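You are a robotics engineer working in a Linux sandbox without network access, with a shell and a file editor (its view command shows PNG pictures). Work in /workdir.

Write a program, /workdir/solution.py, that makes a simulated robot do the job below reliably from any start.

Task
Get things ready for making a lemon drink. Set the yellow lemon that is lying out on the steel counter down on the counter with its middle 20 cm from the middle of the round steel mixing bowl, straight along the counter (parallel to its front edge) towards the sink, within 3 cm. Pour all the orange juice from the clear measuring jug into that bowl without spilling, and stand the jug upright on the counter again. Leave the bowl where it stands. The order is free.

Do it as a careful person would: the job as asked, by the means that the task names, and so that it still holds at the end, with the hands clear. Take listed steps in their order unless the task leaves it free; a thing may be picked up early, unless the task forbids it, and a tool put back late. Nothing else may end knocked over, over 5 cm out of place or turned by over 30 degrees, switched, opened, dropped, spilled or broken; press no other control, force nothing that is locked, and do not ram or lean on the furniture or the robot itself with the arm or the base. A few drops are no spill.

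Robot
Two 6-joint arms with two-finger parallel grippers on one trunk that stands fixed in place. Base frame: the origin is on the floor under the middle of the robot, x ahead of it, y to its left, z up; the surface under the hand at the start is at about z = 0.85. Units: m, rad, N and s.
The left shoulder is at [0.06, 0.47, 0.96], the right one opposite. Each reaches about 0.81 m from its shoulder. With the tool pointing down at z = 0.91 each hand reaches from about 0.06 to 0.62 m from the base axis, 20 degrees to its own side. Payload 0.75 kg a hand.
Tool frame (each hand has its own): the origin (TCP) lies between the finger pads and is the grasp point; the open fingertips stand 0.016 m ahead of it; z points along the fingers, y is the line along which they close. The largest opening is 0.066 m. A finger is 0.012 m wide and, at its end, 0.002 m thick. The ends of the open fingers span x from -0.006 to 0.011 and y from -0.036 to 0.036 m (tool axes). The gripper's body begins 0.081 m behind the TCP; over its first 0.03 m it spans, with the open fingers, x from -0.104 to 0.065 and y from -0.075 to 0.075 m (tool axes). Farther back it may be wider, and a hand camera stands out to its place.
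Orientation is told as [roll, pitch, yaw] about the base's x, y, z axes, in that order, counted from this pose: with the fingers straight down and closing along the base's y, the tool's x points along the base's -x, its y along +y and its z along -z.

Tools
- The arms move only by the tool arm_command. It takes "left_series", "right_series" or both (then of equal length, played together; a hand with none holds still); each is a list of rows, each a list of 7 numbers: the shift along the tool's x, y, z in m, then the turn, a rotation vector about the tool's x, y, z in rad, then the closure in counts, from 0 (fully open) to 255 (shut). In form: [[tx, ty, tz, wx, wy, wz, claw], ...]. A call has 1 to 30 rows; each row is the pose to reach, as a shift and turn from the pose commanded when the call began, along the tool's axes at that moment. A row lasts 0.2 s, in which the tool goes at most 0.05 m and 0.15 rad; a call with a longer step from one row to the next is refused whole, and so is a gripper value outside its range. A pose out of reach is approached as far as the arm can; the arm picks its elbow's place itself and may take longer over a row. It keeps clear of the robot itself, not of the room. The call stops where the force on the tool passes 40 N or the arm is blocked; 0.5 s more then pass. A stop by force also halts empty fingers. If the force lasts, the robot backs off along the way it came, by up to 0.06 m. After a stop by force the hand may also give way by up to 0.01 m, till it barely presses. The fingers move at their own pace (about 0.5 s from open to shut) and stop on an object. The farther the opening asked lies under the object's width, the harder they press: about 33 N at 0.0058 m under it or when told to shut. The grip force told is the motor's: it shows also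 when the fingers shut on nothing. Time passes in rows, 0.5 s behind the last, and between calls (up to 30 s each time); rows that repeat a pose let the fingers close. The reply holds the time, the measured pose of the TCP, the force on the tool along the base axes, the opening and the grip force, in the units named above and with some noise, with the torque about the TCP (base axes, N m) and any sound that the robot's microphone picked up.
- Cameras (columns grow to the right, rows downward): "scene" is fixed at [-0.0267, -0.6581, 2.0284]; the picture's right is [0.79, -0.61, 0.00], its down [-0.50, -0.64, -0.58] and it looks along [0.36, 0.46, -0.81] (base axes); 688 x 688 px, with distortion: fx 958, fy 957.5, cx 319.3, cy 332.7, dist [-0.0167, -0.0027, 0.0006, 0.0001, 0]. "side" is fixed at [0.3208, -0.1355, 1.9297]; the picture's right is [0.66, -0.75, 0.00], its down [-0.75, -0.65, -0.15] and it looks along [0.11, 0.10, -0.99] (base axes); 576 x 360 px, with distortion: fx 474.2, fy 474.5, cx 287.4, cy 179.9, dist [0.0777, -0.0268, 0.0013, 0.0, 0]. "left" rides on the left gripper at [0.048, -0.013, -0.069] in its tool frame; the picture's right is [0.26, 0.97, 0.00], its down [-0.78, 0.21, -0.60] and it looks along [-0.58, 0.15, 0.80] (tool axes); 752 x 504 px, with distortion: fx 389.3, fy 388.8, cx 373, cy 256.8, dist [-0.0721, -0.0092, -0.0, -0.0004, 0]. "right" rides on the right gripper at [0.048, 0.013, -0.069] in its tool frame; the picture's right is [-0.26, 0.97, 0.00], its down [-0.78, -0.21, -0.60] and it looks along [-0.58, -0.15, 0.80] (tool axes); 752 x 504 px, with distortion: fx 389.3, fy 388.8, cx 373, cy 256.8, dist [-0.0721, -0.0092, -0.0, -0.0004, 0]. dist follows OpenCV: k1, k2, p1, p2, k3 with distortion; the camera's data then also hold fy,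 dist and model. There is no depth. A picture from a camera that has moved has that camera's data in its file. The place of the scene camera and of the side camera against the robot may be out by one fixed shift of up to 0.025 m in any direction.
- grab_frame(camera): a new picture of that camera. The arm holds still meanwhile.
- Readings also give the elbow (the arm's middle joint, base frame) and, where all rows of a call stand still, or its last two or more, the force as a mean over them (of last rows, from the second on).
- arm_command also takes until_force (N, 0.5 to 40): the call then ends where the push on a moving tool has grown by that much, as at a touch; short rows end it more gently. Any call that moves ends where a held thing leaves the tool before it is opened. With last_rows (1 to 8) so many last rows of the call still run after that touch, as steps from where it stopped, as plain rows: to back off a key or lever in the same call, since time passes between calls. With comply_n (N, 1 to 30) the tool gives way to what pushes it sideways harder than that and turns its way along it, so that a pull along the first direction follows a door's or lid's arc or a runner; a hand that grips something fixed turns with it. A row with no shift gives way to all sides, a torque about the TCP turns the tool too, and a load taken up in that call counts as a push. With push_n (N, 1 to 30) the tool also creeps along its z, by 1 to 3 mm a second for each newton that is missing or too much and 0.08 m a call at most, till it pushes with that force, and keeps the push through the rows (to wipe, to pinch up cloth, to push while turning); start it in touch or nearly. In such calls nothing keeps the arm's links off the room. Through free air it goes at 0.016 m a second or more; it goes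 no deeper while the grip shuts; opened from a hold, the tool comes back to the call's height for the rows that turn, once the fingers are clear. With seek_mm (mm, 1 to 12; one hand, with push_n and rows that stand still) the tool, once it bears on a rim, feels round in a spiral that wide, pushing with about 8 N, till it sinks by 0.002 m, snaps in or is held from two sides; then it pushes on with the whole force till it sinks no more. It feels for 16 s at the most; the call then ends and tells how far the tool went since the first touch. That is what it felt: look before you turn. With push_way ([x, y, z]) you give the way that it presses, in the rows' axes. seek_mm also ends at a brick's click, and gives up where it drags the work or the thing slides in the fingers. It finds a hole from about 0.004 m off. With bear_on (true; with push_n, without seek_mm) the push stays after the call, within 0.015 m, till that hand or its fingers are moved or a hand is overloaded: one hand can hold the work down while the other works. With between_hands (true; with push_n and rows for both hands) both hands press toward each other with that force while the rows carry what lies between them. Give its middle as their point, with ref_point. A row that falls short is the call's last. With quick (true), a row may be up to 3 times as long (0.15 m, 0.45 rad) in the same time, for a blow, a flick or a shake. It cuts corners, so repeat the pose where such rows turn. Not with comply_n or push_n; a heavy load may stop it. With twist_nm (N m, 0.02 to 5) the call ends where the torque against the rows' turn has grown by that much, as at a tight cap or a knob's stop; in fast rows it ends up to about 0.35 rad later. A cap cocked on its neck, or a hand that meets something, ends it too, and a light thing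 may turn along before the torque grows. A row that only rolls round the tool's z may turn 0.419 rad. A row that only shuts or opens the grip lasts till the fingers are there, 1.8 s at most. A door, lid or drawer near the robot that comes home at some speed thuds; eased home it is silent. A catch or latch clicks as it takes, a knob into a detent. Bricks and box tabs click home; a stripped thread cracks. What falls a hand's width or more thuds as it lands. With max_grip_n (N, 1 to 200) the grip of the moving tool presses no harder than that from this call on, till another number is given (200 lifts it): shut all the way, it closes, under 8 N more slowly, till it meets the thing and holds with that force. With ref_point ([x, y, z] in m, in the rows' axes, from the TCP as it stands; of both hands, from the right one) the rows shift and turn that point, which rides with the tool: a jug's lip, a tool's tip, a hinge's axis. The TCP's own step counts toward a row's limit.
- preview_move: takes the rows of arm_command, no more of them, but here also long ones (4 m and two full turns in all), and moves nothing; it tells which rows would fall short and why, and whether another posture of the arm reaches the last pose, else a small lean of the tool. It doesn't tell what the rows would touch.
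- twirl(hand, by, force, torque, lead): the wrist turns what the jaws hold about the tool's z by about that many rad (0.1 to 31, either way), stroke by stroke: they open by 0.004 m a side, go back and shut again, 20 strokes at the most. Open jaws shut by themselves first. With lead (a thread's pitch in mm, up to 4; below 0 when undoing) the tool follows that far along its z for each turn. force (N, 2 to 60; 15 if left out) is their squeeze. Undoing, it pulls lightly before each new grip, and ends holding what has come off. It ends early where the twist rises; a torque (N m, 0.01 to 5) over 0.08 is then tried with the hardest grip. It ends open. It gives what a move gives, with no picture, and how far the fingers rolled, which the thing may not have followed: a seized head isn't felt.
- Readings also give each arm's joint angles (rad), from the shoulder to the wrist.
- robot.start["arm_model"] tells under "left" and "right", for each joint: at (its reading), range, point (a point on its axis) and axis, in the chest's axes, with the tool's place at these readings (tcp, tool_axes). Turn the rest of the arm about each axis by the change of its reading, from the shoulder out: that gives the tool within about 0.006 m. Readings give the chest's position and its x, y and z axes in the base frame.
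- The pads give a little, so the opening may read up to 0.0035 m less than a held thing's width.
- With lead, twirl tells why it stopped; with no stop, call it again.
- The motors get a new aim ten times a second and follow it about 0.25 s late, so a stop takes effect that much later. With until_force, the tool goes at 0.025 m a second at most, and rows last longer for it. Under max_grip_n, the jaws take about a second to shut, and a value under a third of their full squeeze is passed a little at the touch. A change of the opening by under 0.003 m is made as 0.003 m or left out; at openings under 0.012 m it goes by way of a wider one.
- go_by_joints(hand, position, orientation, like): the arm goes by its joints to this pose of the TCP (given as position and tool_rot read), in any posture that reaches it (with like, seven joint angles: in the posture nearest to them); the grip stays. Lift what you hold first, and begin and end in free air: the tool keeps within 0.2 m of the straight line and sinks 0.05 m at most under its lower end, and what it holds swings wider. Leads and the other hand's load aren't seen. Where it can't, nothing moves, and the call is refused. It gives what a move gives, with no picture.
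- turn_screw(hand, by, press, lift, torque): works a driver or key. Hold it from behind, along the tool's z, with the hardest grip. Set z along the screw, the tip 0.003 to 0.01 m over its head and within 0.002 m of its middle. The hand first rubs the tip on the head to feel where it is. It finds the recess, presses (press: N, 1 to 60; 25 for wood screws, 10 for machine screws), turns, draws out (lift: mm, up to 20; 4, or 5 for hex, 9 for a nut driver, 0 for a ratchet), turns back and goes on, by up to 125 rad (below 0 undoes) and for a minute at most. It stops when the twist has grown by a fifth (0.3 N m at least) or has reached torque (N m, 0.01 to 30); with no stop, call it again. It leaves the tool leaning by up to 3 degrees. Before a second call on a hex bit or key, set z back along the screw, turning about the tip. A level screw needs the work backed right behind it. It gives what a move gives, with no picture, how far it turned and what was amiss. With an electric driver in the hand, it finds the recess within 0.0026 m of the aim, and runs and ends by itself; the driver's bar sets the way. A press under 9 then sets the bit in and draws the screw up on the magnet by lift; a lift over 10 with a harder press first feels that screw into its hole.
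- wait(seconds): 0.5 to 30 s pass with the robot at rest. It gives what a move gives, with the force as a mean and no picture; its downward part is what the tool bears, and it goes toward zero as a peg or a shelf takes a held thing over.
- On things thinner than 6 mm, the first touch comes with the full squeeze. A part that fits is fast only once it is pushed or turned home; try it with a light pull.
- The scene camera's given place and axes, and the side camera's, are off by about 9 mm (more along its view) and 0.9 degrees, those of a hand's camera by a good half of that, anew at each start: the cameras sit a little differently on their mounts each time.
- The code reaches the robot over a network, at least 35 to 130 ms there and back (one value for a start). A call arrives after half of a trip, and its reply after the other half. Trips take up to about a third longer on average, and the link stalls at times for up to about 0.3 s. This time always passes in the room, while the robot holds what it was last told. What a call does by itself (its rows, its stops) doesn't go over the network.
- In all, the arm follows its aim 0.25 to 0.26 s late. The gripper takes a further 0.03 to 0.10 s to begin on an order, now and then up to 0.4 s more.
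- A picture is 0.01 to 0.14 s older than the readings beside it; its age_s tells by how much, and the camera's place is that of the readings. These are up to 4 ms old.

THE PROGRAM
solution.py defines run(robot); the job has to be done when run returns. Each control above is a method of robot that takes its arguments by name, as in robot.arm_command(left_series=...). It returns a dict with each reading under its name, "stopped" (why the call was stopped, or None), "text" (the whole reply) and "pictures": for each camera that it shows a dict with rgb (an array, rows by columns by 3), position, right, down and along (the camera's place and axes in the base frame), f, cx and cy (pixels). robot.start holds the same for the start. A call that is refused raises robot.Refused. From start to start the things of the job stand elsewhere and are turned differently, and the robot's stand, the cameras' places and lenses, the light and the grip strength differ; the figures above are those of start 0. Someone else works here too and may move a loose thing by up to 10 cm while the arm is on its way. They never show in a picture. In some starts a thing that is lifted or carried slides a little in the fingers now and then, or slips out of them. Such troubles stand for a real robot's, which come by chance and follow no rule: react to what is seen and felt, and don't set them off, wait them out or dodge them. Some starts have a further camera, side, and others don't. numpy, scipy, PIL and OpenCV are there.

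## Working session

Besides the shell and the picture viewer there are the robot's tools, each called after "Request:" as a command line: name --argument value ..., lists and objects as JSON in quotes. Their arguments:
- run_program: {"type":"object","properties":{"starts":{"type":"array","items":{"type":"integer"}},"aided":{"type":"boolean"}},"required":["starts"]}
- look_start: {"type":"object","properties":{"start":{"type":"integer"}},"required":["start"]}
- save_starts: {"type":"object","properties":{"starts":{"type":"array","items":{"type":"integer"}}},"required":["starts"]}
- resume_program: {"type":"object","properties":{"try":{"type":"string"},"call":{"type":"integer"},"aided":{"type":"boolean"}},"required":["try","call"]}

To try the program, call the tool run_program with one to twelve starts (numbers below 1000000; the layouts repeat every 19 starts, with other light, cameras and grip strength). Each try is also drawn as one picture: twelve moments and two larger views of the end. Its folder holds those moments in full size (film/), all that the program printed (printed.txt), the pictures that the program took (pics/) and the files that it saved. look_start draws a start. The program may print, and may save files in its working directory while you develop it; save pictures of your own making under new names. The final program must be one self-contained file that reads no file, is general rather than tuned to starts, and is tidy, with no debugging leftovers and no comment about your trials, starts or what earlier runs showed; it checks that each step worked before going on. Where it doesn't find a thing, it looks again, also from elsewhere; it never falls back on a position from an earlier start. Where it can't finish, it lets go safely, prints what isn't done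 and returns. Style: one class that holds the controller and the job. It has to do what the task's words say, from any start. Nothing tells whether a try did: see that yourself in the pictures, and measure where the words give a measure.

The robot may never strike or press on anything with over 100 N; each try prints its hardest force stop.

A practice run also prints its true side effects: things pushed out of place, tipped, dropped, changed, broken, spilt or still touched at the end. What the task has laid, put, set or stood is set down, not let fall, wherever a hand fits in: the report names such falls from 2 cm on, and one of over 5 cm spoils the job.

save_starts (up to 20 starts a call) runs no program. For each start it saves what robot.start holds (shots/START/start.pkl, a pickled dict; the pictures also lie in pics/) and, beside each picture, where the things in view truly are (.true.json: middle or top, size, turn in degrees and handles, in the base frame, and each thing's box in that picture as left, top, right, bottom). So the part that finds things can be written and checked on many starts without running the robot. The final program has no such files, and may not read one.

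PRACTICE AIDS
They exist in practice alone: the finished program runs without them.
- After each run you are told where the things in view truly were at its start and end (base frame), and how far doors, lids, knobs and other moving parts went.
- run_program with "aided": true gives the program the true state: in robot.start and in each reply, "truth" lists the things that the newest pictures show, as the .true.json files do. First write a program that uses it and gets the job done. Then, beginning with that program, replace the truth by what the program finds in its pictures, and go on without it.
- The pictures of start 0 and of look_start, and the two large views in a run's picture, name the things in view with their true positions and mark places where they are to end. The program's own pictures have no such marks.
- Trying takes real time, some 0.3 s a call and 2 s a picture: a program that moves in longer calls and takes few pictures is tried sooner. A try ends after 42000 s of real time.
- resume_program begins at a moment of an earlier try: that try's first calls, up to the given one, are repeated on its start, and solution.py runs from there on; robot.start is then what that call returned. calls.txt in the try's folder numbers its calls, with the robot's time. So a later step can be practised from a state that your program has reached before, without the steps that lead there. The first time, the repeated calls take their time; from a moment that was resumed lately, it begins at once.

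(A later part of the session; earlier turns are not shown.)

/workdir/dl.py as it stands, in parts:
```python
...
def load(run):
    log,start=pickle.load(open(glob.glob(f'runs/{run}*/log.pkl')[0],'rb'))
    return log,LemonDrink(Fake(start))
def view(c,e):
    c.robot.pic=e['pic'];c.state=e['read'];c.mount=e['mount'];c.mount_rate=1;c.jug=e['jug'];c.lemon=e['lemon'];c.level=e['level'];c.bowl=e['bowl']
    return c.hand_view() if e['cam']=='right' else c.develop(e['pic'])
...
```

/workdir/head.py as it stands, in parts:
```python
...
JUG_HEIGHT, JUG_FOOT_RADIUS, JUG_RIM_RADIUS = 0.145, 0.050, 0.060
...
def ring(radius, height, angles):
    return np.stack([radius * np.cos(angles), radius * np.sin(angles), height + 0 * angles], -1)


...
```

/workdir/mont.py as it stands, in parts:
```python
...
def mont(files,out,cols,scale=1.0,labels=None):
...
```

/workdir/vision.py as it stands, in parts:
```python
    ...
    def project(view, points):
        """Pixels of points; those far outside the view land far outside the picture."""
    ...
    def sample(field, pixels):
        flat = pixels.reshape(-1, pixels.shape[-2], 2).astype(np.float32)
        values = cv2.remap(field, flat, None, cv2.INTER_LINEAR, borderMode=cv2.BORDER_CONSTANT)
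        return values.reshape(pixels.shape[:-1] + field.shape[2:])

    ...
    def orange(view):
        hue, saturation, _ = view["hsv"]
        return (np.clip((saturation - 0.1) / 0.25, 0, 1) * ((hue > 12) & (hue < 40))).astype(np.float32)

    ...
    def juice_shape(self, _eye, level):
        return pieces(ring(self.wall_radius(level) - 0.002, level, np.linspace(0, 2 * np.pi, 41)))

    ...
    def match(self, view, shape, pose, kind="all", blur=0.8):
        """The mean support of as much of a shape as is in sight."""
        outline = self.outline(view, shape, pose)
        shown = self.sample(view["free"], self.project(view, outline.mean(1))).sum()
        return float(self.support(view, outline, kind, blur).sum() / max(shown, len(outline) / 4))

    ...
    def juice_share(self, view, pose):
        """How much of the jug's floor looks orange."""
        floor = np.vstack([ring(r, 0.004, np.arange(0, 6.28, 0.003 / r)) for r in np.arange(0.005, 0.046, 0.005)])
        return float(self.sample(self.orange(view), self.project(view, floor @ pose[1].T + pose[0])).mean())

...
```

```bash
cd /workdir
cat > t26.py <<'E'
from dl import *
import glob
ims=[];labs=[]
for d in sorted(glob.glob('runs/01[4-8]_*/log.pkl')):
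    run=d.split('/')[1]
    try: log,c=load(run)
    except Exception as ex: print(run,ex); continue
    for i,e in enumerate(log):
        if e.get('fit') and e['fit'][0]=='jug_shape':
            v=view(c,e);p=e['fit'][1]
            floor = np.vstack([ring(r, 0.004, np.arange(0, 6.28, 0.003 / r)) for r in np.arange(0.005, 0.046, 0.005)])
            px=c.project(v,floor@p[1].T+p[0])
            h,s,val=[c.sample(x,px[None])[0] for x in v['hsv']]
            rgb=c.sample(v['rgb'],px[None])[0]
            print(run,i,'t',round(e['read']['clock']),'share %.2f'%c.juice_share(v,p),'hue',np.percentile(h,[10,50,90]).round(),'sat',np.percentile(s,[10,50,90]).round(2),'val',np.percentile(val,[10,50,90]).round(),'r-b',np.percentile(rgb[:,0]-rgb[:,2],[10,50,90]).round())
            m=px.mean(0).astype(int);img=np.pad(e['pic']['rgb'],((150,150),(150,150),(0,0)))[m[1]+30:m[1]+270,m[0]+30:m[0]+270]
            ims.append(img);labs.append(f'{run[2:]} {i}')
mont(ims,'v/juice.png',9,.8,labs)
E
python3 t26.py
```

```text
014_start33 1 t 11 share 0.51 hue [10. 32. 34.] sat [0.02 0.29 0.79] val [150. 161. 174.] r-b [  4.  47. 134.]
014_start33 10 t 60 share 0.42 hue [11. 21. 34.] sat [0.03 0.09 0.79] val [147. 159. 173.] r-b [  5.  14. 136.]
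014_start33 19 t 107 share 0.54 hue [10. 32. 34.] sat [0.03 0.36 0.8 ] val [152. 163. 175.] r-b [  4.  59. 137.]
014_start33 36 t 208 share 0.00 hue [213. 226. 252.] sat [0.01 0.02 0.03] val [135. 146. 164.] r-b [-4. -2. -0.]
014_start51 1 t 12 share 0.49 hue [ 8. 30. 34.] sat [0.04 0.17 0.88] val [146. 153. 163.] r-b [  5.  27. 142.]
014_start51 10 t 59 share 0.49 hue [ 7. 32. 34.] sat [0.03 0.16 0.87] val [147. 154. 162.] r-b [  5.  26. 140.]
014_start51 27 t 157 share 0.00 hue [203. 229. 308.] sat [0.01 0.02 0.03] val [116. 141. 153.] r-b [-3. -2.  1.]
014_start52 1 t 12 share 0.58 hue [11. 32. 33.] sat [0.03 0.75 0.82] val [154. 163. 177.] r-b [  4. 122. 139.]
014_start52 10 t 67 share 0.41 hue [11. 20. 33.] sat [0.04 0.09 0.78] val [147. 159. 174.] r-b [  7.  14. 133.]
014_start52 19 t 115 share 0.57 hue [11. 32. 33.] sat [0.03 0.75 0.81] val [154. 166. 179.] r-b [  4. 123. 142.]
014_start52 36 t 216 share 0.00 hue [208. 228. 254.] sat [0.01 0.02 0.02] val [136. 147. 162.] r-b [-3. -2. -1.]
015_start39 1 t 14 share 0.47 hue [14. 22. 32.] sat [0.05 0.14 0.78] val [138. 158. 175.] r-b [  8.  19. 131.]
015_start40 1 t 13 share 0.58 hue [12. 32. 33.] sat [0.04 0.74 0.8 ] val [150. 156. 173.] r-b [  6. 115. 134.]
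015_start40 18 t 117 share 0.03 hue [174. 231. 296.] sat [0.01 0.01 0.03] val [139. 146. 163.] r-b [-3. -2.  4.]
015_start42 1 t 12 share 0.62 hue [11. 32. 33.] sat [0.04 0.75 0.8 ] val [154. 168. 183.] r-b [  6. 125. 140.]
015_start42 18 t 126 share 0.03 hue [ 21. 222. 289.] sat [0.01 0.02 0.07] val [134. 139. 159.] r-b [-3. -2. 11.]
015_start44 1 t 14 share 0.45 hue [ 9. 18. 33.] sat [0.04 0.09 0.78] val [146. 154. 170.] r-b [  6.  13. 133.]
015_start44 18 t 125 share 0.01 hue [204. 226. 285.] sat [0.01 0.02 0.03] val [126. 143. 151.] r-b [-3. -2.  3.]
015_start46 1 t 12 share 0.72 hue [ 9. 33. 34.] sat [0.03 0.77 0.84] val [157. 163. 177.] r-b [  5. 126. 140.]
015_start46 18 t 132 share 0.03 hue [ 22. 226. 296.] sat [0.01 0.02 0.06] val [138. 143. 160.] r-b [-3. -2.  9.]
015_start49 1 t 13 share 0.59 hue [10. 32. 34.] sat [0.04 0.75 0.86] val [151. 160. 169.] r-b [  6. 121. 139.]
015_start49 18 t 129 share 0.03 hue [ 24. 226. 273.] sat [0.01 0.02 0.04] val [121. 131. 156.] r-b [-3. -2.  5.]
015_start53 1 t 13 share 0.41 hue [ 13.  32. 318.] sat [0.02 0.07 0.82] val [150. 161. 170.] r-b [  0.  11. 136.]
015_start53 18 t 122 share 0.00 hue [ 26. 225. 288.] sat [0.01 0.02 0.03] val [125. 149. 167.] r-b [-5. -2.  2.]
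015_start55 1 t 13 share 0.45 hue [10. 18. 33.] sat [0.04 0.11 0.82] val [146. 156. 166.] r-b [  7.  16. 131.]
015_start55 18 t 120 share 0.03 hue [211. 232. 325.] sat [0.01 0.02 0.04] val [121. 142. 163.] r-b [-3. -2.  5.]
015_start56 1 t 13 share 0.45 hue [13. 22. 32.] sat [0.05 0.11 0.78] val [142. 153. 170.] r-b [  7.  16. 132.]
015_start56 18 t 115 share 0.00 hue [147. 221. 274.] sat [0.01 0.01 0.02] val [128. 134. 149.] r-b [-3. -1.  1.]
015_start57 1 t 14 share 0.41 hue [12. 21. 34.] sat [0.04 0.09 0.87] val [138. 145. 156.] r-b [  5.  13. 134.]
015_start57 18 t 124 share 0.01 hue [207. 229. 251.] sat [0.01 0.02 0.03] val [109. 134. 144.] r-b [-3. -2.  1.]
016_start39 1 t 13 share 0.47 hue [13. 22. 32.] sat [0.05 0.13 0.78] val [140. 159. 176.] r-b [  8.  19. 131.]
016_start39 18 t 114 share 0.00 hue [ 17. 224. 294.] sat [0.01 0.01 0.03] val [131. 136. 151.] r-b [-2. -1.  4.]
016_start56 1 t 12 share 0.47 hue [13. 23. 32.] sat [0.04 0.12 0.78] val [143. 154. 171.] r-b [  6.  18. 132.]
016_start56 18 t 115 share 0.01 hue [ 23. 212. 263.] sat [0.   0.01 0.02] val [125. 132. 155.] r-b [-2. -1.  1.]
017_start39 1 t 12 share 0.47 hue [13. 22. 32.] sat [0.05 0.13 0.78] val [140. 159. 176.] r-b [  8.  19. 131.]
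017_start39 18 t 112 share 0.01 hue [ 17. 225. 322.] sat [0.01 0.01 0.03] val [134. 138. 156.] r-b [-3. -1.  5.]
017_start56 1 t 12 share 0.46 hue [13. 23. 32.] sat [0.05 0.11 0.78] val [142. 154. 171.] r-b [  7.  17. 132.]
018_start58 1 t 16 share 0.37 hue [11. 21. 32.] sat [0.05 0.11 0.76] val [133. 151. 173.] r-b [  7.  16. 126.]
018_start58 18 t 145 share 0.00 hue [196. 226. 270.] sat [0.01 0.02 0.03] val [133. 139. 154.] r-b [-4. -2. -0.]
018_start60 1 t 14 share 0.55 hue [10. 32. 35.] sat [0.03 0.74 0.87] val [148. 155. 163.] r-b [  5. 116. 139.]
018_start60 18 t 132 share 0.00 hue [198. 229. 304.] sat [0.01 0.02 0.03] val [124. 142. 152.] r-b [-3. -2.  1.]
018_start62 1 t 15 share 0.38 hue [14. 21. 32.] sat [0.05 0.11 0.79] val [145. 153. 169.] r-b [  8.  16. 129.]
018_start62 18 t 144 share 0.00 hue [163. 224. 292.] sat [0.01 0.01 0.02] val [131. 139. 156.] r-b [-2. -1.  1.]
018_start66 1 t 16 share 0.19 hue [18. 22. 24.] sat [0.07 0.14 0.19] val [139. 142. 152.] r-b [11. 20. 28.]
018_start67 1 t 16 share 0.48 hue [11. 24. 32.] sat [0.04 0.14 0.78] val [143. 162. 178.] r-b [  7.  21. 137.]
018_start67 18 t 142 share 0.11 hue [ 22. 214. 242.] sat [0.01 0.01 0.26] val [129. 136. 160.] r-b [-2. -1. 39.]
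018_start70 1 t 13 share 0.55 hue [11. 32. 34.] sat [0.04 0.69 0.86] val [149. 156. 165.] r-b [  6. 106. 140.]
018_start70 10 t 84 share 0.55 hue [10. 32. 34.] sat [0.03 0.76 0.86] val [150. 156. 167.] r-b [  4. 119. 139.]
018_start70 27 t 195 share 0.00 hue [188. 223. 312.] sat [0.01 0.02 0.02] val [117. 143. 152.] r-b [-3. -2.  2.]
018_start71 1 t 15 share 0.49 hue [10. 31. 33.] sat [0.03 0.16 0.78] val [145. 160. 172.] r-b [  4.  27. 129.]
018_start71 10 t 72 share 0.38 hue [11. 18. 33.] sat [0.03 0.09 0.81] val [144. 157. 171.] r-b [  6.  13. 131.]
018_start71 19 t 143 share 0.49 hue [11. 31. 79.] sat [0.02 0.18 0.79] val [146. 162. 173.] r-b [  4.  29. 133.]
018_start71 36 t 282 share 0.00 hue [218. 229. 263.] sat [0.01 0.02 0.03] val [125. 144. 162.] r-b [-4. -3.  0.]
018_start73 1 t 15 share 0.50 hue [ 14.  32. 320.] sat [0.01 0.17 0.77] val [149. 158. 169.] r-b [  1.  27. 127.]
018_start73 18 t 146 share 0.02 hue [ 15. 231. 311.] sat [0.01 0.02 0.07] val [123. 147. 162.] r-b [-4. -1. 11.]
018_start74 1 t 15 share 0.45 hue [ 9. 21. 33.] sat [0.04 0.12 0.81] val [151. 161. 176.] r-b [  7.  19. 134.]
018_start74 18 t 136 share 0.01 hue [213. 235. 328.] sat [0.01 0.01 0.03] val [129. 143. 160.] r-b [-3. -2.  4.]
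018_start75 1 t 13 share 0.49 hue [12. 29. 32.] sat [0.04 0.13 0.78] val [147. 158. 173.] r-b [  5.  22. 132.]
018_start75 22 t 160 share 0.00 hue [  0. 185. 255.] sat [0.   0.01 0.02] val [  0. 144. 154.] r-b [-2. -0.  0.]
018_start75 23 t 163 share 0.00 hue [190. 225. 262.] sat [0.01 0.01 0.02] val [130. 141. 154.] r-b [-3. -2. -0.]
```

View /workdir/v/juice.png

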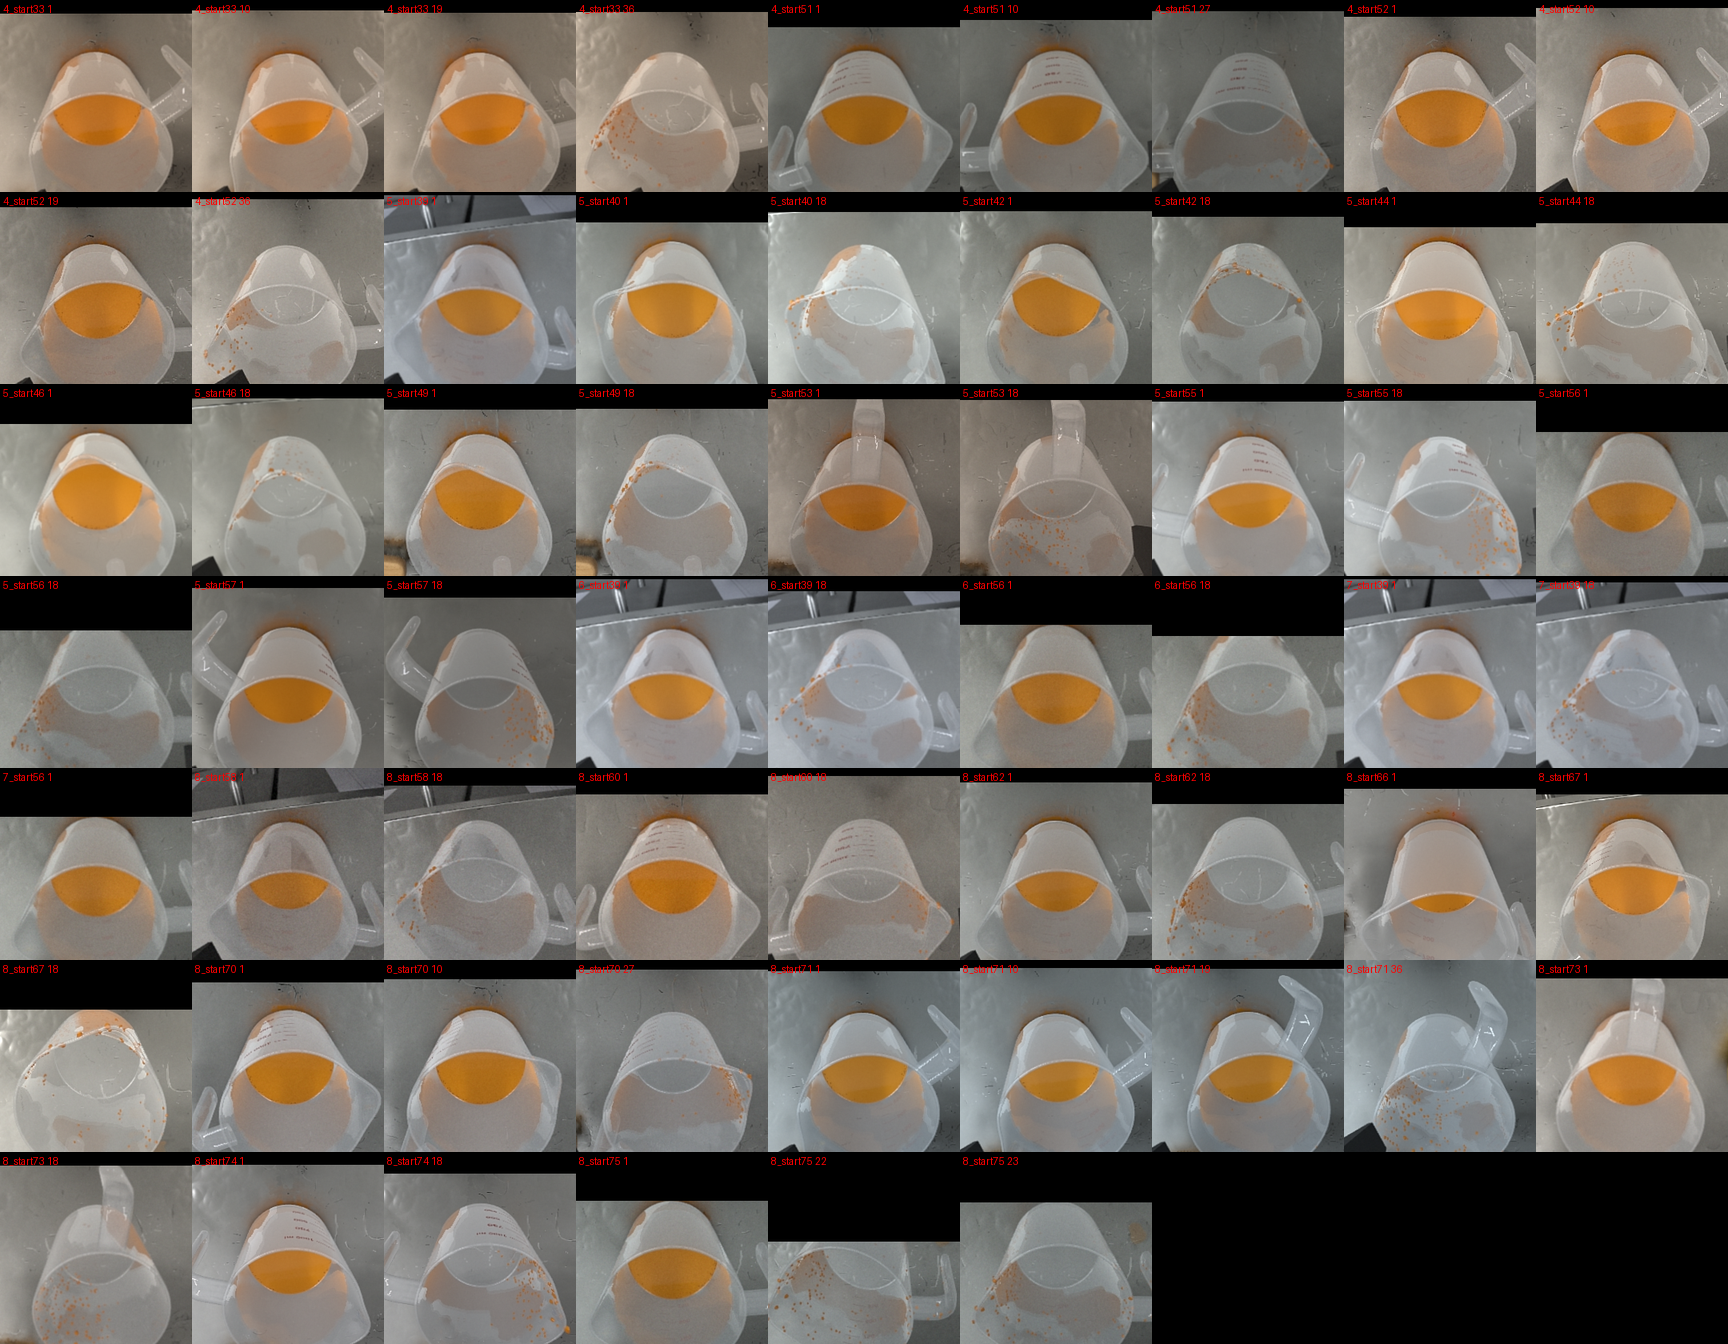

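```bash
cd /workdir && cat > t27.py <<'E'
from dl import *
import glob
for d in sorted(glob.glob('runs/01[4-8]_*/log.pkl')):
    run=d.split('/')[1]
    log,c=load(run)
    for i,e in enumerate(log):
        if e.get('fit') and e['fit'][0]=='jug_shape':
            v=view(c,e);p=e['fit'][1]
            L=np.arange(0.004, 0.12, 0.0005);ms=[c.match(v, lambda eye: c.juice_shape(eye, level), p, "colour", 1.2) for level in L]
            level=L[np.argmax(ms)]
            disc=lambda z: np.vstack([ring(r, z, np.arange(0, 6.28, 0.003 / r)) for r in np.arange(0.004, 0.049, 0.004)])
            h,s,_=v['hsv']
            tint=((s>.04)&(h>5)&(h<40)).astype(np.float32)
            a=c.sample(tint,c.project(v,disc(.004)@p[1].T+p[0])[None]).mean()
            S=disc(level);eye=p[1].T@(v['place']-p[0]);m=S+(eye-S)*(JUG_HEIGHT-level)/(eye[2]-level);o=np.hypot(m[:,0],m[:,1])<JUG_RIM_RADIUS-.003
            b=c.sample(c.orange(v),c.project(v,S@p[1].T+p[0])[None])[0]
            S=disc(.004);m=S+(eye-S)*(JUG_HEIGHT-.004)/(eye[2]-.004);of=np.hypot(m[:,0],m[:,1])<JUG_RIM_RADIUS-.003
            print(run,i,'old %.2f tint %.2f level %.3f rate %.2f open %.2f share %.2f all %.2f floor open %.2f angle %d'%(c.juice_share(v,p),a,level,max(ms),o.mean(),b[o].mean() if o.any() else -1,b.mean(),of.mean(),np.degrees(np.arctan2(np.hypot(*eye[:2]),eye[2]-.1))))
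E
python3 t27.py
```

```text
014_start33 1 old 0.51 tint 0.77 level 0.028 rate 0.27 open 0.56 share 1.00 all 0.61 floor open 0.44 angle 28
014_start33 10 old 0.42 tint 0.83 level 0.028 rate 0.24 open 0.47 share 1.00 all 0.54 floor open 0.34 angle 30
014_start33 19 old 0.54 tint 0.79 level 0.028 rate 0.27 open 0.55 share 1.00 all 0.63 floor open 0.44 angle 28
014_start33 36 old 0.00 tint 0.04 level 0.007 rate 0.03 open 0.49 share 0.00 all 0.00 floor open 0.48 angle 27
014_start51 1 old 0.49 tint 0.84 level 0.026 rate 0.26 open 0.53 share 1.00 all 0.59 floor open 0.42 angle 29
014_start51 10 old 0.49 tint 0.81 level 0.026 rate 0.27 open 0.53 share 1.00 all 0.60 floor open 0.42 angle 29
014_start51 27 old 0.00 tint 0.01 level 0.120 rate 0.01 open 0.97 share 0.05 all 0.05 floor open 0.33 angle 31
014_start52 1 old 0.58 tint 0.73 level 0.031 rate 0.28 open 0.63 share 1.00 all 0.69 floor open 0.50 angle 27
014_start52 10 old 0.41 tint 0.89 level 0.031 rate 0.24 open 0.48 share 1.00 all 0.54 floor open 0.32 angle 31
014_start52 19 old 0.57 tint 0.76 level 0.031 rate 0.28 open 0.61 share 1.00 all 0.68 floor open 0.49 angle 27
014_start52 36 old 0.00 tint 0.03 level 0.005 rate 0.02 open 0.45 share 0.00 all 0.01 floor open 0.45 angle 28
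015_start39 1 old 0.47 tint 0.94 level 0.027 rate 0.24 open 0.52 share 1.00 all 0.58 floor open 0.39 angle 29
015_start40 1 old 0.58 tint 0.86 level 0.028 rate 0.27 open 0.60 share 1.00 all 0.67 floor open 0.49 angle 27
015_start40 18 old 0.03 tint 0.10 level 0.004 rate 0.03 open 0.44 share 0.00 all 0.04 floor open 0.44 angle 28
015_start42 1 old 0.62 tint 0.86 level 0.027 rate 0.28 open 0.55 share 1.00 all 0.71 floor open 0.44 angle 28
015_start42 18 old 0.03 tint 0.15 level 0.114 rate 0.03 open 0.97 share 0.02 all 0.02 floor open 0.53 angle 26
015_start44 1 old 0.45 tint 0.85 level 0.030 rate 0.24 open 0.52 share 1.00 all 0.58 floor open 0.39 angle 30
015_start44 18 old 0.01 tint 0.05 level 0.101 rate 0.03 open 0.89 share 0.03 all 0.03 floor open 0.39 angle 30
015_start46 1 old 0.72 tint 0.82 level 0.024 rate 0.27 open 0.61 share 1.00 all 0.77 floor open 0.51 angle 27
015_start46 18 old 0.03 tint 0.13 level 0.005 rate 0.02 open 0.33 share 0.00 all 0.03 floor open 0.33 angle 31
015_start49 1 old 0.59 tint 0.88 level 0.028 rate 0.27 open 0.55 share 1.00 all 0.69 floor open 0.43 angle 29
015_start49 18 old 0.03 tint 0.11 level 0.120 rate 0.03 open 0.98 share 0.04 all 0.04 floor open 0.47 angle 28
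015_start53 1 old 0.41 tint 0.63 level 0.031 rate 0.25 open 0.49 share 1.00 all 0.55 floor open 0.35 angle 30
015_start53 18 old 0.00 tint 0.06 level 0.006 rate 0.02 open 0.41 share 0.01 all 0.01 floor open 0.40 angle 29
015_start55 1 old 0.45 tint 0.92 level 0.025 rate 0.25 open 0.48 share 1.00 all 0.55 floor open 0.38 angle 30
015_start55 18 old 0.03 tint 0.10 level 0.070 rate 0.02 open 0.72 share 0.05 all 0.03 floor open 0.37 angle 30
015_start56 1 old 0.45 tint 0.91 level 0.030 rate 0.24 open 0.51 share 1.00 all 0.58 floor open 0.38 angle 30
015_start56 18 old 0.00 tint 0.04 level 0.008 rate 0.02 open 0.50 share 0.00 all 0.00 floor open 0.48 angle 27
015_start57 1 old 0.41 tint 0.85 level 0.030 rate 0.25 open 0.48 share 1.00 all 0.54 floor open 0.34 angle 31
015_start57 18 old 0.01 tint 0.04 level 0.005 rate 0.01 open 0.37 share 0.01 all 0.02 floor open 0.37 angle 30
016_start39 1 old 0.47 tint 0.93 level 0.027 rate 0.24 open 0.51 share 1.00 all 0.58 floor open 0.39 angle 29
016_start39 18 old 0.00 tint 0.05 level 0.007 rate 0.02 open 0.52 share 0.00 all 0.00 floor open 0.52 angle 26
016_start56 1 old 0.47 tint 0.90 level 0.030 rate 0.24 open 0.53 share 1.00 all 0.59 floor open 0.39 angle 29
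016_start56 18 old 0.01 tint 0.07 level 0.006 rate 0.03 open 0.53 share 0.01 all 0.02 floor open 0.52 angle 27
017_start39 1 old 0.47 tint 0.93 level 0.027 rate 0.23 open 0.51 share 1.00 all 0.58 floor open 0.39 angle 29
017_start39 18 old 0.01 tint 0.10 level 0.006 rate 0.02 open 0.43 share 0.00 all 0.02 floor open 0.43 angle 28
017_start56 1 old 0.46 tint 0.89 level 0.030 rate 0.24 open 0.52 share 1.00 all 0.58 floor open 0.38 angle 30
018_start58 1 old 0.37 tint 0.88 level 0.025 rate 0.22 open 0.40 share 1.00 all 0.48 floor open 0.28 angle 32
018_start58 18 old 0.00 tint 0.02 level 0.108 rate 0.03 open 0.94 share 0.04 all 0.03 floor open 0.49 angle 27
018_start60 1 old 0.55 tint 0.79 level 0.027 rate 0.26 open 0.59 share 1.00 all 0.64 floor open 0.48 angle 28
018_start60 18 old 0.00 tint 0.01 level 0.120 rate 0.02 open 0.97 share 0.03 all 0.03 floor open 0.33 angle 31
018_start62 1 old 0.38 tint 0.95 level 0.026 rate 0.23 open 0.43 share 1.00 all 0.50 floor open 0.31 angle 31
018_start62 18 old 0.00 tint 0.02 level 0.120 rate 0.02 open 0.99 share 0.05 all 0.05 floor open 0.51 angle 27
018_start66 1 old 0.19 tint 0.97 level 0.025 rate 0.16 open 0.15 share 1.00 all 0.31 floor open 0.03 angle 38
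018_start67 1 old 0.48 tint 0.91 level 0.030 rate 0.27 open 0.52 share 1.00 all 0.60 floor open 0.38 angle 30
018_start67 18 old 0.11 tint 0.22 level 0.106 rate 0.02 open 0.97 share 0.01 all 0.01 floor open 0.62 angle 24
018_start70 1 old 0.55 tint 0.83 level 0.024 rate 0.26 open 0.56 share 1.00 all 0.63 floor open 0.47 angle 28
018_start70 10 old 0.55 tint 0.78 level 0.024 rate 0.26 open 0.57 share 1.00 all 0.63 floor open 0.48 angle 28
018_start70 27 old 0.00 tint 0.03 level 0.116 rate 0.02 open 0.96 share 0.05 all 0.05 floor open 0.36 angle 30
018_start71 1 old 0.49 tint 0.76 level 0.024 rate 0.25 open 0.53 share 1.00 all 0.58 floor open 0.43 angle 28
018_start71 10 old 0.38 tint 0.84 level 0.024 rate 0.24 open 0.43 share 1.00 all 0.49 floor open 0.32 angle 31
018_start71 19 old 0.49 tint 0.77 level 0.023 rate 0.26 open 0.55 share 1.00 all 0.57 floor open 0.46 angle 28
018_start71 36 old 0.00 tint 0.06 level 0.105 rate 0.01 open 0.88 share 0.06 all 0.05 floor open 0.30 angle 31
018_start73 1 old 0.50 tint 0.65 level 0.025 rate 0.25 open 0.53 share 1.00 all 0.59 floor open 0.43 angle 29
018_start73 18 old 0.02 tint 0.17 level 0.114 rate 0.01 open 0.94 share 0.05 all 0.04 floor open 0.37 angle 30
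018_start74 1 old 0.45 tint 0.91 level 0.024 rate 0.25 open 0.48 share 1.00 all 0.54 floor open 0.38 angle 29
018_start74 18 old 0.01 tint 0.06 level 0.006 rate 0.03 open 0.45 share 0.01 all 0.01 floor open 0.44 angle 28
018_start75 1 old 0.49 tint 0.83 level 0.027 rate 0.24 open 0.53 share 1.00 all 0.59 floor open 0.41 angle 29
018_start75 22 old 0.00 tint 0.02 level 0.111 rate 0.01 open 0.92 share 0.06 all 0.05 floor open 0.31 angle 30
018_start75 23 old 0.00 tint 0.01 level 0.006 rate 0.01 open 0.46 share 0.00 all 0.00 floor open 0.45 angle 28
```

```bash
cd /workdir && ls runs | tail -32; cat x5.py xa.py cy.sh; python3 - <<'E'
import pickle,glob
for d in sorted(glob.glob('runs/01[5-8]_*/log.pkl')):
    log,_=pickle.load(open(d,'rb'))
    print(d,[(e['tag'],e['read']['right_grasp_force'],e['read']['right_gripper_width']) for e in log if e['tag'] in('shut','inhand','inhand2')])
E
sh cy.sh 024 | cut -c1-200 | head -80
```

```text
015_start53
015_start55
015_start56
015_start57
016_start39
016_start56
017_start39
017_start56
018_start58
018_start60
018_start62
018_start66
018_start67
018_start70
018_start71
018_start73
018_start74
018_start75
019_start62
020_start62
020_start67
020_start75
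021_start62
022_start39
022_start62
022_start67
022_start75
023_start73
024_start39
024_start62
024_start67
024_start75

GRIP_DEPTH = DEPTH
HANDLE_GRIP[2] = HEIGHT
class X(Dev):
    def shut_on(s, name, widths, squeeze): LemonDrink.shut_on(s, name, (0.002, 0.014), SQUEEZE)
    def jug_hold(s, point, side, dip): return super().jug_hold(point, side, DIP or dip)
    def rel(s):
        j = s.robot.truth['printed measuring jug']; p, a = s.pose()
        return f"w{s.state['right_gripper_width']*1000:.1f}/F{s.state['right_grasp_force']:.0f}/t{j['tilt']}/z{(j['centre'][2]-p[2])*1000:.0f}"
    def empty_jug(s):
        side, hold = s.plan_pour()[1]
        s.take_jug(hold, HANDLE_WIDTHS); j0, g0 = s.tjug(), s.pose()
        for n in range(CYCLES):
            out = [s.rel()]; base = s.taken_at
            s.move(s.between(s.aim, raised(s.aim, .14), .014)); s.robot.grab_frame(camera='right'); out.append(s.rel())
            a = s.aim; s.move([raised(a, .04 * np.sin(k * .3)) for k in range(1, 22)]); out.append(s.rel())
            s.snap('inhand', 'right')
            s.move(s.between(s.aim, raised(base, 0.03), 0.012)); place, axes = s.lead(base)
            s.play(s.between(s.aim, (place * FLAT + (base[0][2] - SET_DOWN_PUSH) * UP, axes), 0.004)); s.play([raised(s.aim, s.pose()[0][2] - s.aim[0][2])])
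            s.opening, s.taken_at = JUG_OPENING, None; s.play([s.aim] * 3); s.robot.grab_frame(camera='right')
            s.play(s.between(s.aim, drawn_back(s.aim, .04), .015)); s.robot.grab_frame(camera='right')
            j = s.tjug(); R = j[1] @ j0[1].T; s.say('CYC', *out); g = (j[0] + R @ (g0[0] - j0[0]), R @ g0[1])
            s.slide(drawn_back(g, .04), .003); s.slide(g); s.opening = 0.0; s.play([s.aim] * 3, max_grip_n=SQUEEZE); s.taken_at = s.pose()
        raise KeyboardInterrupt
def run(robot):
    d = X(Spy(robot))
    try:
        d.glance(robot.start['pictures']); d.find_bowl(); d.attempt(d.pour_juice)
    except KeyboardInterrupt: pass
    finally: pickle.dump((d.log, dict(robot.start)), open('log.pkl', 'wb'))
DEPTH, HEIGHT, SQUEEZE, DIP, CYCLES = -0.001, 0.095, 20, None, 12
for r in runs/$1*; do echo $r; grep -h "pre-shut\|took\|FAIL" $r/dev.txt | cut -c1-120; grep -h CYC $r/dev.txt | sed 's/.*CYC//; s/w//g; s/F[0-9]*\///g' | tr '\n' '|'; echo; done
runs/015_start39/log.pkl [('shut', 33.3, 0.008), ('inhand', 32.9, 0.0061), ('shut', 12.4, 0.0524)]
runs/015_start40/log.pkl [('shut', 33.0, 0.0087), ('inhand', 33.1, 0.0087), ('inhand2', 33.0, 0.0084), ('shut', 13.9, 0.0513)]
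runs/015_start42/log.pkl [('shut', 20.0, 0.0095), ('inhand', 20.0, 0.0095), ('inhand2', 19.8, 0.0088), ('shut', 13.0, 0.053)]
runs/015_start44/log.pkl [('shut', 33.3, 0.0088), ('inhand', 33.2, 0.0091), ('inhand2', 32.7, 0.0086), ('shut', 13.1, 0.0528)]
runs/015_start46/log.pkl [('shut', 33.5, 0.0095), ('inhand', 33.0, 0.0095), ('inhand2', 32.4, 0.0091), ('shut', 12.8, 0.0528)]
runs/015_start49/log.pkl [('shut', 32.5, 0.0092), ('inhand', 32.5, 0.0092), ('inhand2', 31.5, 0.0088), ('shut', 13.2, 0.0528)]
runs/015_start53/log.pkl [('shut', 32.7, 0.0087), ('inhand', 33.1, 0.009), ('inhand2', 33.1, 0.0084), ('shut', 12.8, 0.0528)]
runs/015_start55/log.pkl [('shut', 33.2, 0.0097), ('inhand', 32.8, 0.0092), ('inhand2', 33.3, 0.008), ('shut', 12.5, 0.0521)]
runs/015_start56/log.pkl [('shut', 32.7, 0.0086), ('inhand', 33.3, 0.0086), ('inhand2', 32.6, 0.0057), ('shut', 12.2, 0.0525)]
runs/015_start57/log.pkl [('shut', 33.2, 0.009), ('inhand', 33.2, 0.0092), ('inhand2', 32.3, 0.0087), ('shut', 13.0, 0.0529)]
runs/016_start39/log.pkl [('shut', 32.9, 0.0091), ('inhand', 32.8, 0.0084), ('inhand2', 33.0, 0.0061)]
runs/016_start56/log.pkl [('shut', 33.1, 0.0099), ('inhand', 32.5, 0.0096), ('inhand2', 32.8, 0.0091)]
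runs/017_start39/log.pkl [('shut', 32.7, 0.008), ('inhand', 32.9, 0.008), ('inhand2', 33.3, 0.0061)]
runs/017_start56/log.pkl []
runs/018_start58/log.pkl [('shut', 33.2, 0.0089), ('inhand', 32.7, 0.0089), ('inhand2', 33.4, 0.0085), ('shut', 15.1, 0.0522)]
runs/018_start60/log.pkl [('shut', 32.5, 0.0096), ('inhand', 33.1, 0.0094), ('inhand2', 33.2, 0.0091), ('shut', 12.5, 0.0526)]
runs/018_start62/log.pkl [('shut', 30.2, 0.0095), ('inhand', 29.9, 0.0095), ('inhand2', 30.2, 0.0092), ('shut', 13.8, 0.053)]
runs/018_start66/log.pkl [('shut', 14.6, 0.053)]
runs/018_start67/log.pkl [('shut', 33.2, 0.0094), ('inhand', 33.0, 0.0091), ('inhand2', 33.1, 0.0062), ('shut', 15.1, 0.0523)]
runs/018_start70/log.pkl [('shut', 21.2, 0.004), ('shut', 21.4, 0.0106), ('inhand', 20.7, 0.0096), ('inhand2', 21.0, 0.0092), ('shut', 11.9, 0.0521)]
runs/018_start71/log.pkl [('shut', 14.6, 0.0517), ('shut', 33.5, 0.0036), ('shut', 32.9, 0.0095), ('inhand', 32.9, 0.0094), ('inhand2', 33.4, 0.0092), ('shut', 13.6, 0.0518)]
runs/018_start73/log.pkl [('shut', 32.7, 0.0095), ('inhand', 32.6, 0.0095), ('inhand2', 33.1, 0.009), ('shut', 15.0, 0.0521)]
runs/018_start74/log.pkl [('shut', 32.8, 0.0094), ('inhand', 32.9, 0.0094), ('inhand2', 33.1, 0.0091), ('shut', 13.6, 0.0525)]
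runs/018_start75/log.pkl [('shut', 32.8, 0.0094), ('inhand', 33.2, 0.0087), ('inhand2', 33.3, 0.0078), ('shut', 13.0, 0.0529)]
runs/024_start39
[70]   pre-shut jug [0, 0, 0] 0 handle in read tool [10, -21, 9]
[72] took jug w 0.0087 q [-77.  72. 129.] dip 25 twist [2.5 3.  0. ] ('nudged', [1, 1, 0], 0)
[98] FAILED pour_juice
 8.7/t0/z-33 8.7/t6/z-46 8.7/t6/z-46|
runs/024_start62
[64]   pre-shut jug [0, 0, 0] 0 handle in read tool [2, -2, 5]
[66] took jug w 0.0097 q [-82.  59. 120.] dip 25 twist [2.8 0.4 0. ] ('nudged', [0, 2, 0], 0)
 9.7/t0/z-26 10.0/t6/z-32 10.0/t6/z-33| 9.7/t0/z-25 10.0/t7/z-32 10.0/t7/z-33| 9.7/t0/z-24 9.7/t6/z-36 9.0/t8/z-38| 9.7/t0/z-25 9.7/t8/z-37 9.7/t8/z-38| 9.7/t0/z-26 12.0/t14/z-50 12.0/t14/z-51| 9.7/t0
runs/024_start67
[64]   pre-shut jug [0, 0, 0] 0 handle in read tool [5, -4, -1]
[66] took jug w 0.0096 q [ 148.   26. -161.] dip 25 twist [3.2 0.5 0. ] ('nudged', [-1, 2, 1], 0)
[165] FAILED pour_juice
 9.6/t0/z-26 10.1/t9/z-29 9.8/t10/z-31| 9.6/t0/z-27 10.1/t10/z-28 10.1/t10/z-28| 9.6/t0/z-27 9.6/t8/z-29 9.4/t8/z-30| 9.6/t0/z-27 10.1/t9/z-40 10.1/t9/z-39|
runs/024_start75
[63]   pre-shut jug [4, -1, 0] 0 handle in read tool [8, 16, -5]
[66] took jug w 0.0095 q [-103.   40.  130.] dip 25 twist [ 1.7 -3.1  0. ] ('nudged', [5, 0, 1], 0)
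 9.5/t0/z-25 9.7/t5/z-22 10.0/t7/z-26| 9.7/t0/z-24 9.7/t2/z-18 9.7/t3/z-18| 9.9/t0/z-25 12.2/t12/z-44 12.2/t12/z-44| 9.5/t0/z-23 9.9/t4/z-18 10.4/t7/z-23| 9.5/t0/z-25 10.0/t6/z-23 9.4/t6/z-30| 9.5/t0/
```

```bash
cd /workdir && for r in runs/024_start39 runs/024_start67; do cat $r/printed.txt | cut -c1-400; tail -12 $r/calls.txt | cut -c1-250; tail -c 300 $r/w.txt; echo; done; cat ed.py; sh cy.sh 022; sh cy.sh 024; sh cy.sh 021; sh cy.sh 020
```

```text
   STOP 98.4 stopped in row 5 (right hand): the held thing left the tool; the commanded pose is now the measured one clock: 98.4 left_position: [0.3001, 0.4699, 1.1574] left_tool_rot: [-0.002, 0.011, -0.002] left_ft_force: [0.1, 1.0, 0.3] left_wrist_torque: [-0.02, 0.0, 0.0] left_gripper_width: 0.0661 left_grasp_force: 0.0 left_joint angles: [-0.002, -0.335, 0.0, 1.587, 0.002, 1.902, -0.003] left_
pour_juice: the arm did not get there: stopped in row 5 (right hand): the held thing left the tool; the commanded pose is now the measured one
38 96.9 s arm_command
39 96.9 s grab_frame
40 98.4 s arm_command
41 99.5 s arm_command
42 102.3 s arm_command
43 105.0 s arm_command
44 105.7 s arm_command
45 105.8 s grab_frame
46 106.9 s arm_command
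47 108.9 s arm_command
48 110.2 s arm_command
49 110.2 s grab_frame
7:66.1 18:66.1 22:66.1 28:66.1 36:27.0 38:27.0 53:27.0 62:27.0 70:27.0 72:8.7 75:8.7 80:8.7 83:8.7 85:8.7 86:8.4 88:26.6 89:26.6 90:26.6 91:26.6 92:26.6 93:26.6 94:8.7 97:8.7 98:11.0 100:10.6 102:9.9 105:12.5 106:12.5 107:27.4 109:27.4 110:66.1 
pour_juice: what the hand held has slipped out
86 156.8 s arm_command
87 157.6 s arm_command
88 158.5 s arm_command
89 159.4 s arm_command
90 160.2 s arm_command
91 162.2 s arm_command
92 165.3 s arm_command
93 165.4 s grab_frame
94 166.8 s arm_command
95 168.8 s arm_command
96 170.3 s arm_command
97 170.4 s grab_frame
9.6 114:9.6 119:9.4 122:9.6 125:8.9 126:9.1 127:26.9 128:26.9 129:26.9 130:26.9 131:26.9 132:26.9 133:26.9 134:26.9 135:26.9 136:9.6 140:10.1 145:10.1 147:10.1 150:9.6 151:9.6 152:26.4 154:26.4 155:26.4 156:26.4 157:26.4 158:26.4 158:26.4 159:26.4 160:26.4 162:0.0 165:0.0 167:26.9 169:26.9 170:66.0 
def sub(f,a,b):
    s=open(f).read(); assert s.count(a)==1,(f,a,s.count(a)); open(f,'w').write(s.replace(a,b))
runs/022_start39
[66]   pre-shut jug [0, 0, 0] 0 handle in read tool [10, -20, 9]
[68] took jug w 0.0087 q [-77.  72. 129.] dip 25 twist [2.5 3.1 0. ] ('nudged', [1, 1, 0], 0)
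 8.7/t0/z-34 8.7/t5/z-43 8.7/t5/z-44 8.7/t7/z-48 8.4/t5/z-45 8.7/t7/z-48 8.7/t7/z-48| 8.4/t0/z-32 8.4/t7/z-46 8.4/t7/z-46 8.4/t9/z-50 8.4/t7/z-46 8.4/t9/z-49 8.4/t9/z-50| 8.7/t0/z-32 8.7/t6/z-45 8.7/t6/z-45 8.7/t8/z-48 8.7/t6/z-45 8.4/t10/z-50 8.4/t10/z-50| 8.7/t0/z-32 6.1/t21/z-46 6.1/t21/z-47 6.1/t22/z-49 6.1/t21/z-47 6.1/t22/z-50 6.1/t22/z-50| 8.0/t0/z-33 8.4/t5/z-48 8.4/t5/z-49 8.4/t7/z-52 8.4/t5/z-49 8.4/t7/z-52 8.4/t7/z-52| 8.4/t0/z-36 8.4/t5/z-46 8.4/t5/z-46 8.4/t7/z-48 8.4/t5/z-46 8.4/t7/z-48 8.4/t7/z-48|
runs/022_start62
[61]   pre-shut jug [0, 0, 0] 0 handle in read tool [2, -2, 4]
[63] took jug w 0.0095 q [-82.  60. 120.] dip 25 twist [2.9 0.4 0. ] ('nudged', [0, 1, 0], 0)
 9.5/t0/z-25 9.5/t3/z-28 9.5/t3/z-28 9.5/t5/z-31 9.5/t3/z-28 9.5/t5/z-31 9.5/t5/z-31| 9.5/t0/z-26 9.7/t8/z-41 9.7/t8/z-41 9.7/t9/z-43 9.7/t8/z-41 9.7/t9/z-43 9.7/t9/z-43| 9.5/t0/z-25 9.7/t6/z-34 9.7/t6/z-34 9.2/t9/z-42 9.0/t7/z-39 9.0/t9/z-42 9.0/t9/z-43| 9.5/t0/z-24 9.5/t4/z-30 9.5/t4/z-29 9.5/t6/z-32 9.5/t4/z-29 9.5/t6/z-32 9.5/t6/z-32| 9.5/t0/z-25 9.5/t5/z-31 9.5/t5/z-32 9.5/t7/z-34 9.5/t5/z-31 9.5/t7/z-34 9.5/t7/z-35| 9.5/t0/z-24 9.5/t4/z-30 9.5/t4/z-30 9.5/t6/z-33 9.5/t4/z-30 9.5/t6/z-33 9.5/t6/z-34|
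runs/022_start67
[59]   pre-shut jug [0, 0, 0] 0 handle in read tool [6, -2, -1]
[60] took jug w 0.0094 q [ 149.   27. -162.] dip 25 twist [3.1 0.6 0. ] ('nudged', [-1, 1, 1], 0)
[146] FAILED pour_juice
 9.4/t0/z-26 9.6/t6/z-24 9.6/t6/z-23 9.6/t7/z-25 9.6/t6/z-24 9.6/t7/z-25 9.6/t7/z-25| 9.6/t0/z-24 9.6/t6/z-23 9.6/t6/z-22 9.6/t7/z-24 9.6/t9/z-28 9.4/t10/z-29 9.4/t10/z-30| 9.4/t0/z-26 8.9/t14/z-33 8.9/t14/z-32 8.9/t13/z-34 8.9/t14/z-32 8.9/t13/z-34 8.9/t13/z-34| 9.4/t0/z-25 9.6/t16/z-38 9.6/t16/z-38 9.6/t14/z-38 9.6/t16/z-38 9.6/t14/z-38 9.6/t14/z-38|
runs/022_start75
[64]   pre-shut jug [4, -1, 1] 0 handle in read tool [4, 17, -5]
[65] took jug w 0.0094 q [-103.   40.  131.] dip 25 twist [ 1.7 -3.1  0. ] ('nudged', [4, -1, 1], 0)
 9.4/t0/z-24 9.4/t2/z-18 9.4/t3/z-16 9.5/t8/z-26 9.5/t7/z-21 9.5/t8/z-25 9.5/t8/z-25| 9.4/t0/z-24 9.4/t3/z-18 9.4/t3/z-16 9.4/t5/z-19 9.5/t3/z-15 9.5/t5/z-19 9.5/t5/z-19| 9.4/t0/z-23 9.5/t2/z-40 9.5/t2/z-38 9.5/t4/z-41 9.5/t2/z-37 9.5/t4/z-42 9.5/t4/z-42| 9.4/t0/z-22 9.5/t4/z-33 9.5/t4/z-31 9.5/t3/z-34 9.5/t3/z-31 9.5/t3/z-34 9.5/t3/z-34| 9.4/t0/z-23 9.4/t2/z-14 9.4/t2/z-13 9.4/t4/z-16 9.4/t2/z-12 9.4/t4/z-16 9.4/t4/z-16| 9.4/t0/z-23 9.4/t3/z-16 9.5/t3/z-14 9.5/t5/z-18 9.5/t3/z-14 9.5/t5/z-18 9.5/t5/z-18|
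runs/024_start39
[70]   pre-shut jug [0, 0, 0] 0 handle in read tool [10, -21, 9]
[72] took jug w 0.0087 q [-77.  72. 129.] dip 25 twist [2.5 3.  0. ] ('nudged', [1, 1, 0], 0)
[98] FAILED pour_juice
 8.7/t0/z-33 8.7/t6/z-46 8.7/t6/z-46|
runs/024_start62
[64]   pre-shut jug [0, 0, 0] 0 handle in read tool [2, -2, 5]
[66] took jug w 0.0097 q [-82.  59. 120.] dip 25 twist [2.8 0.4 0. ] ('nudged', [0, 2, 0], 0)
 9.7/t0/z-26 10.0/t6/z-32 10.0/t6/z-33| 9.7/t0/z-25 10.0/t7/z-32 10.0/t7/z-33| 9.7/t0/z-24 9.7/t6/z-36 9.0/t8/z-38| 9.7/t0/z-25 9.7/t8/z-37 9.7/t8/z-38| 9.7/t0/z-26 12.0/t14/z-50 12.0/t14/z-51| 9.7/t0/z-24 10.0/t8/z-34 10.0/t8/z-34| 9.5/t0/z-26 10.0/t8/z-36 10.0/t8/z-36| 9.7/t0/z-26 10.0/t9/z-36 10.0/t9/z-36| 9.7/t0/z-26 10.3/t9/z-37 10.3/t9/z-37| 9.7/t0/z-25 10.0/t7/z-32 10.0/t7/z-33| 9.7/t0/z-25 10.0/t5/z-50 10.0/t5/z-50| 9.7/t0/z-24 10.0/t6/z-29 10.0/t6/z-30|
runs/024_start67
[64]   pre-shut jug [0, 0, 0] 0 handle in read tool [5, -4, -1]
[66] took jug w 0.0096 q [ 148.   26. -161.] dip 25 twist [3.2 0.5 0. ] ('nudged', [-1, 2, 1], 0)
[165] FAILED pour_juice
 9.6/t0/z-26 10.1/t9/z-29 9.8/t10/z-31| 9.6/t0/z-27 10.1/t10/z-28 10.1/t10/z-28| 9.6/t0/z-27 9.6/t8/z-29 9.4/t8/z-30| 9.6/t0/z-27 10.1/t9/z-40 10.1/t9/z-39|
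runs/024_start75
[63]   pre-shut jug [4, -1, 0] 0 handle in read tool [8, 16, -5]
[66] took jug w 0.0095 q [-103.   40.  130.] dip 25 twist [ 1.7 -3.1  0. ] ('nudged', [5, 0, 1], 0)
 9.5/t0/z-25 9.7/t5/z-22 10.0/t7/z-26| 9.7/t0/z-24 9.7/t2/z-18 9.7/t3/z-18| 9.9/t0/z-25 12.2/t12/z-44 12.2/t12/z-44| 9.5/t0/z-23 9.9/t4/z-18 10.4/t7/z-23| 9.5/t0/z-25 10.0/t6/z-23 9.4/t6/z-30| 9.5/t0/z-25 9.9/t5/z-21 9.9/t5/z-22| 9.7/t0/z-23 10.0/t6/z-28 10.0/t6/z-28| 9.5/t0/z-26 9.9/t6/z-19 9.9/t6/z-18| 9.5/t0/z-25 9.7/t5/z-15 9.7/t5/z-15| 9.5/t0/z-24 9.9/t5/z-14 10.2/t8/z-20| 9.5/t0/z-24 10.0/t7/z-18 9.4/t7/z-22| 9.5/t0/z-35 9.7/t7/z-30 9.7/t7/z-28|
runs/021_start62

runs/020_start62
[62]   pre-shut jug [11, -3, 0] -1 handle in read tool [1, -4, 0]
[64] took jug w 0.0095 q [-83.  58. 120.] dip 25 twist [2.9 0.5 0. ] ('nudged', [12, 0, 1], -1)

runs/020_start67
[20] FAILED pour_juice

runs/020_start75
[64] FAILED pour_juice
grep: runs/021_start62/dev.txt: No such file or directory
grep: runs/021_start62/dev.txt: No such file or directory
```

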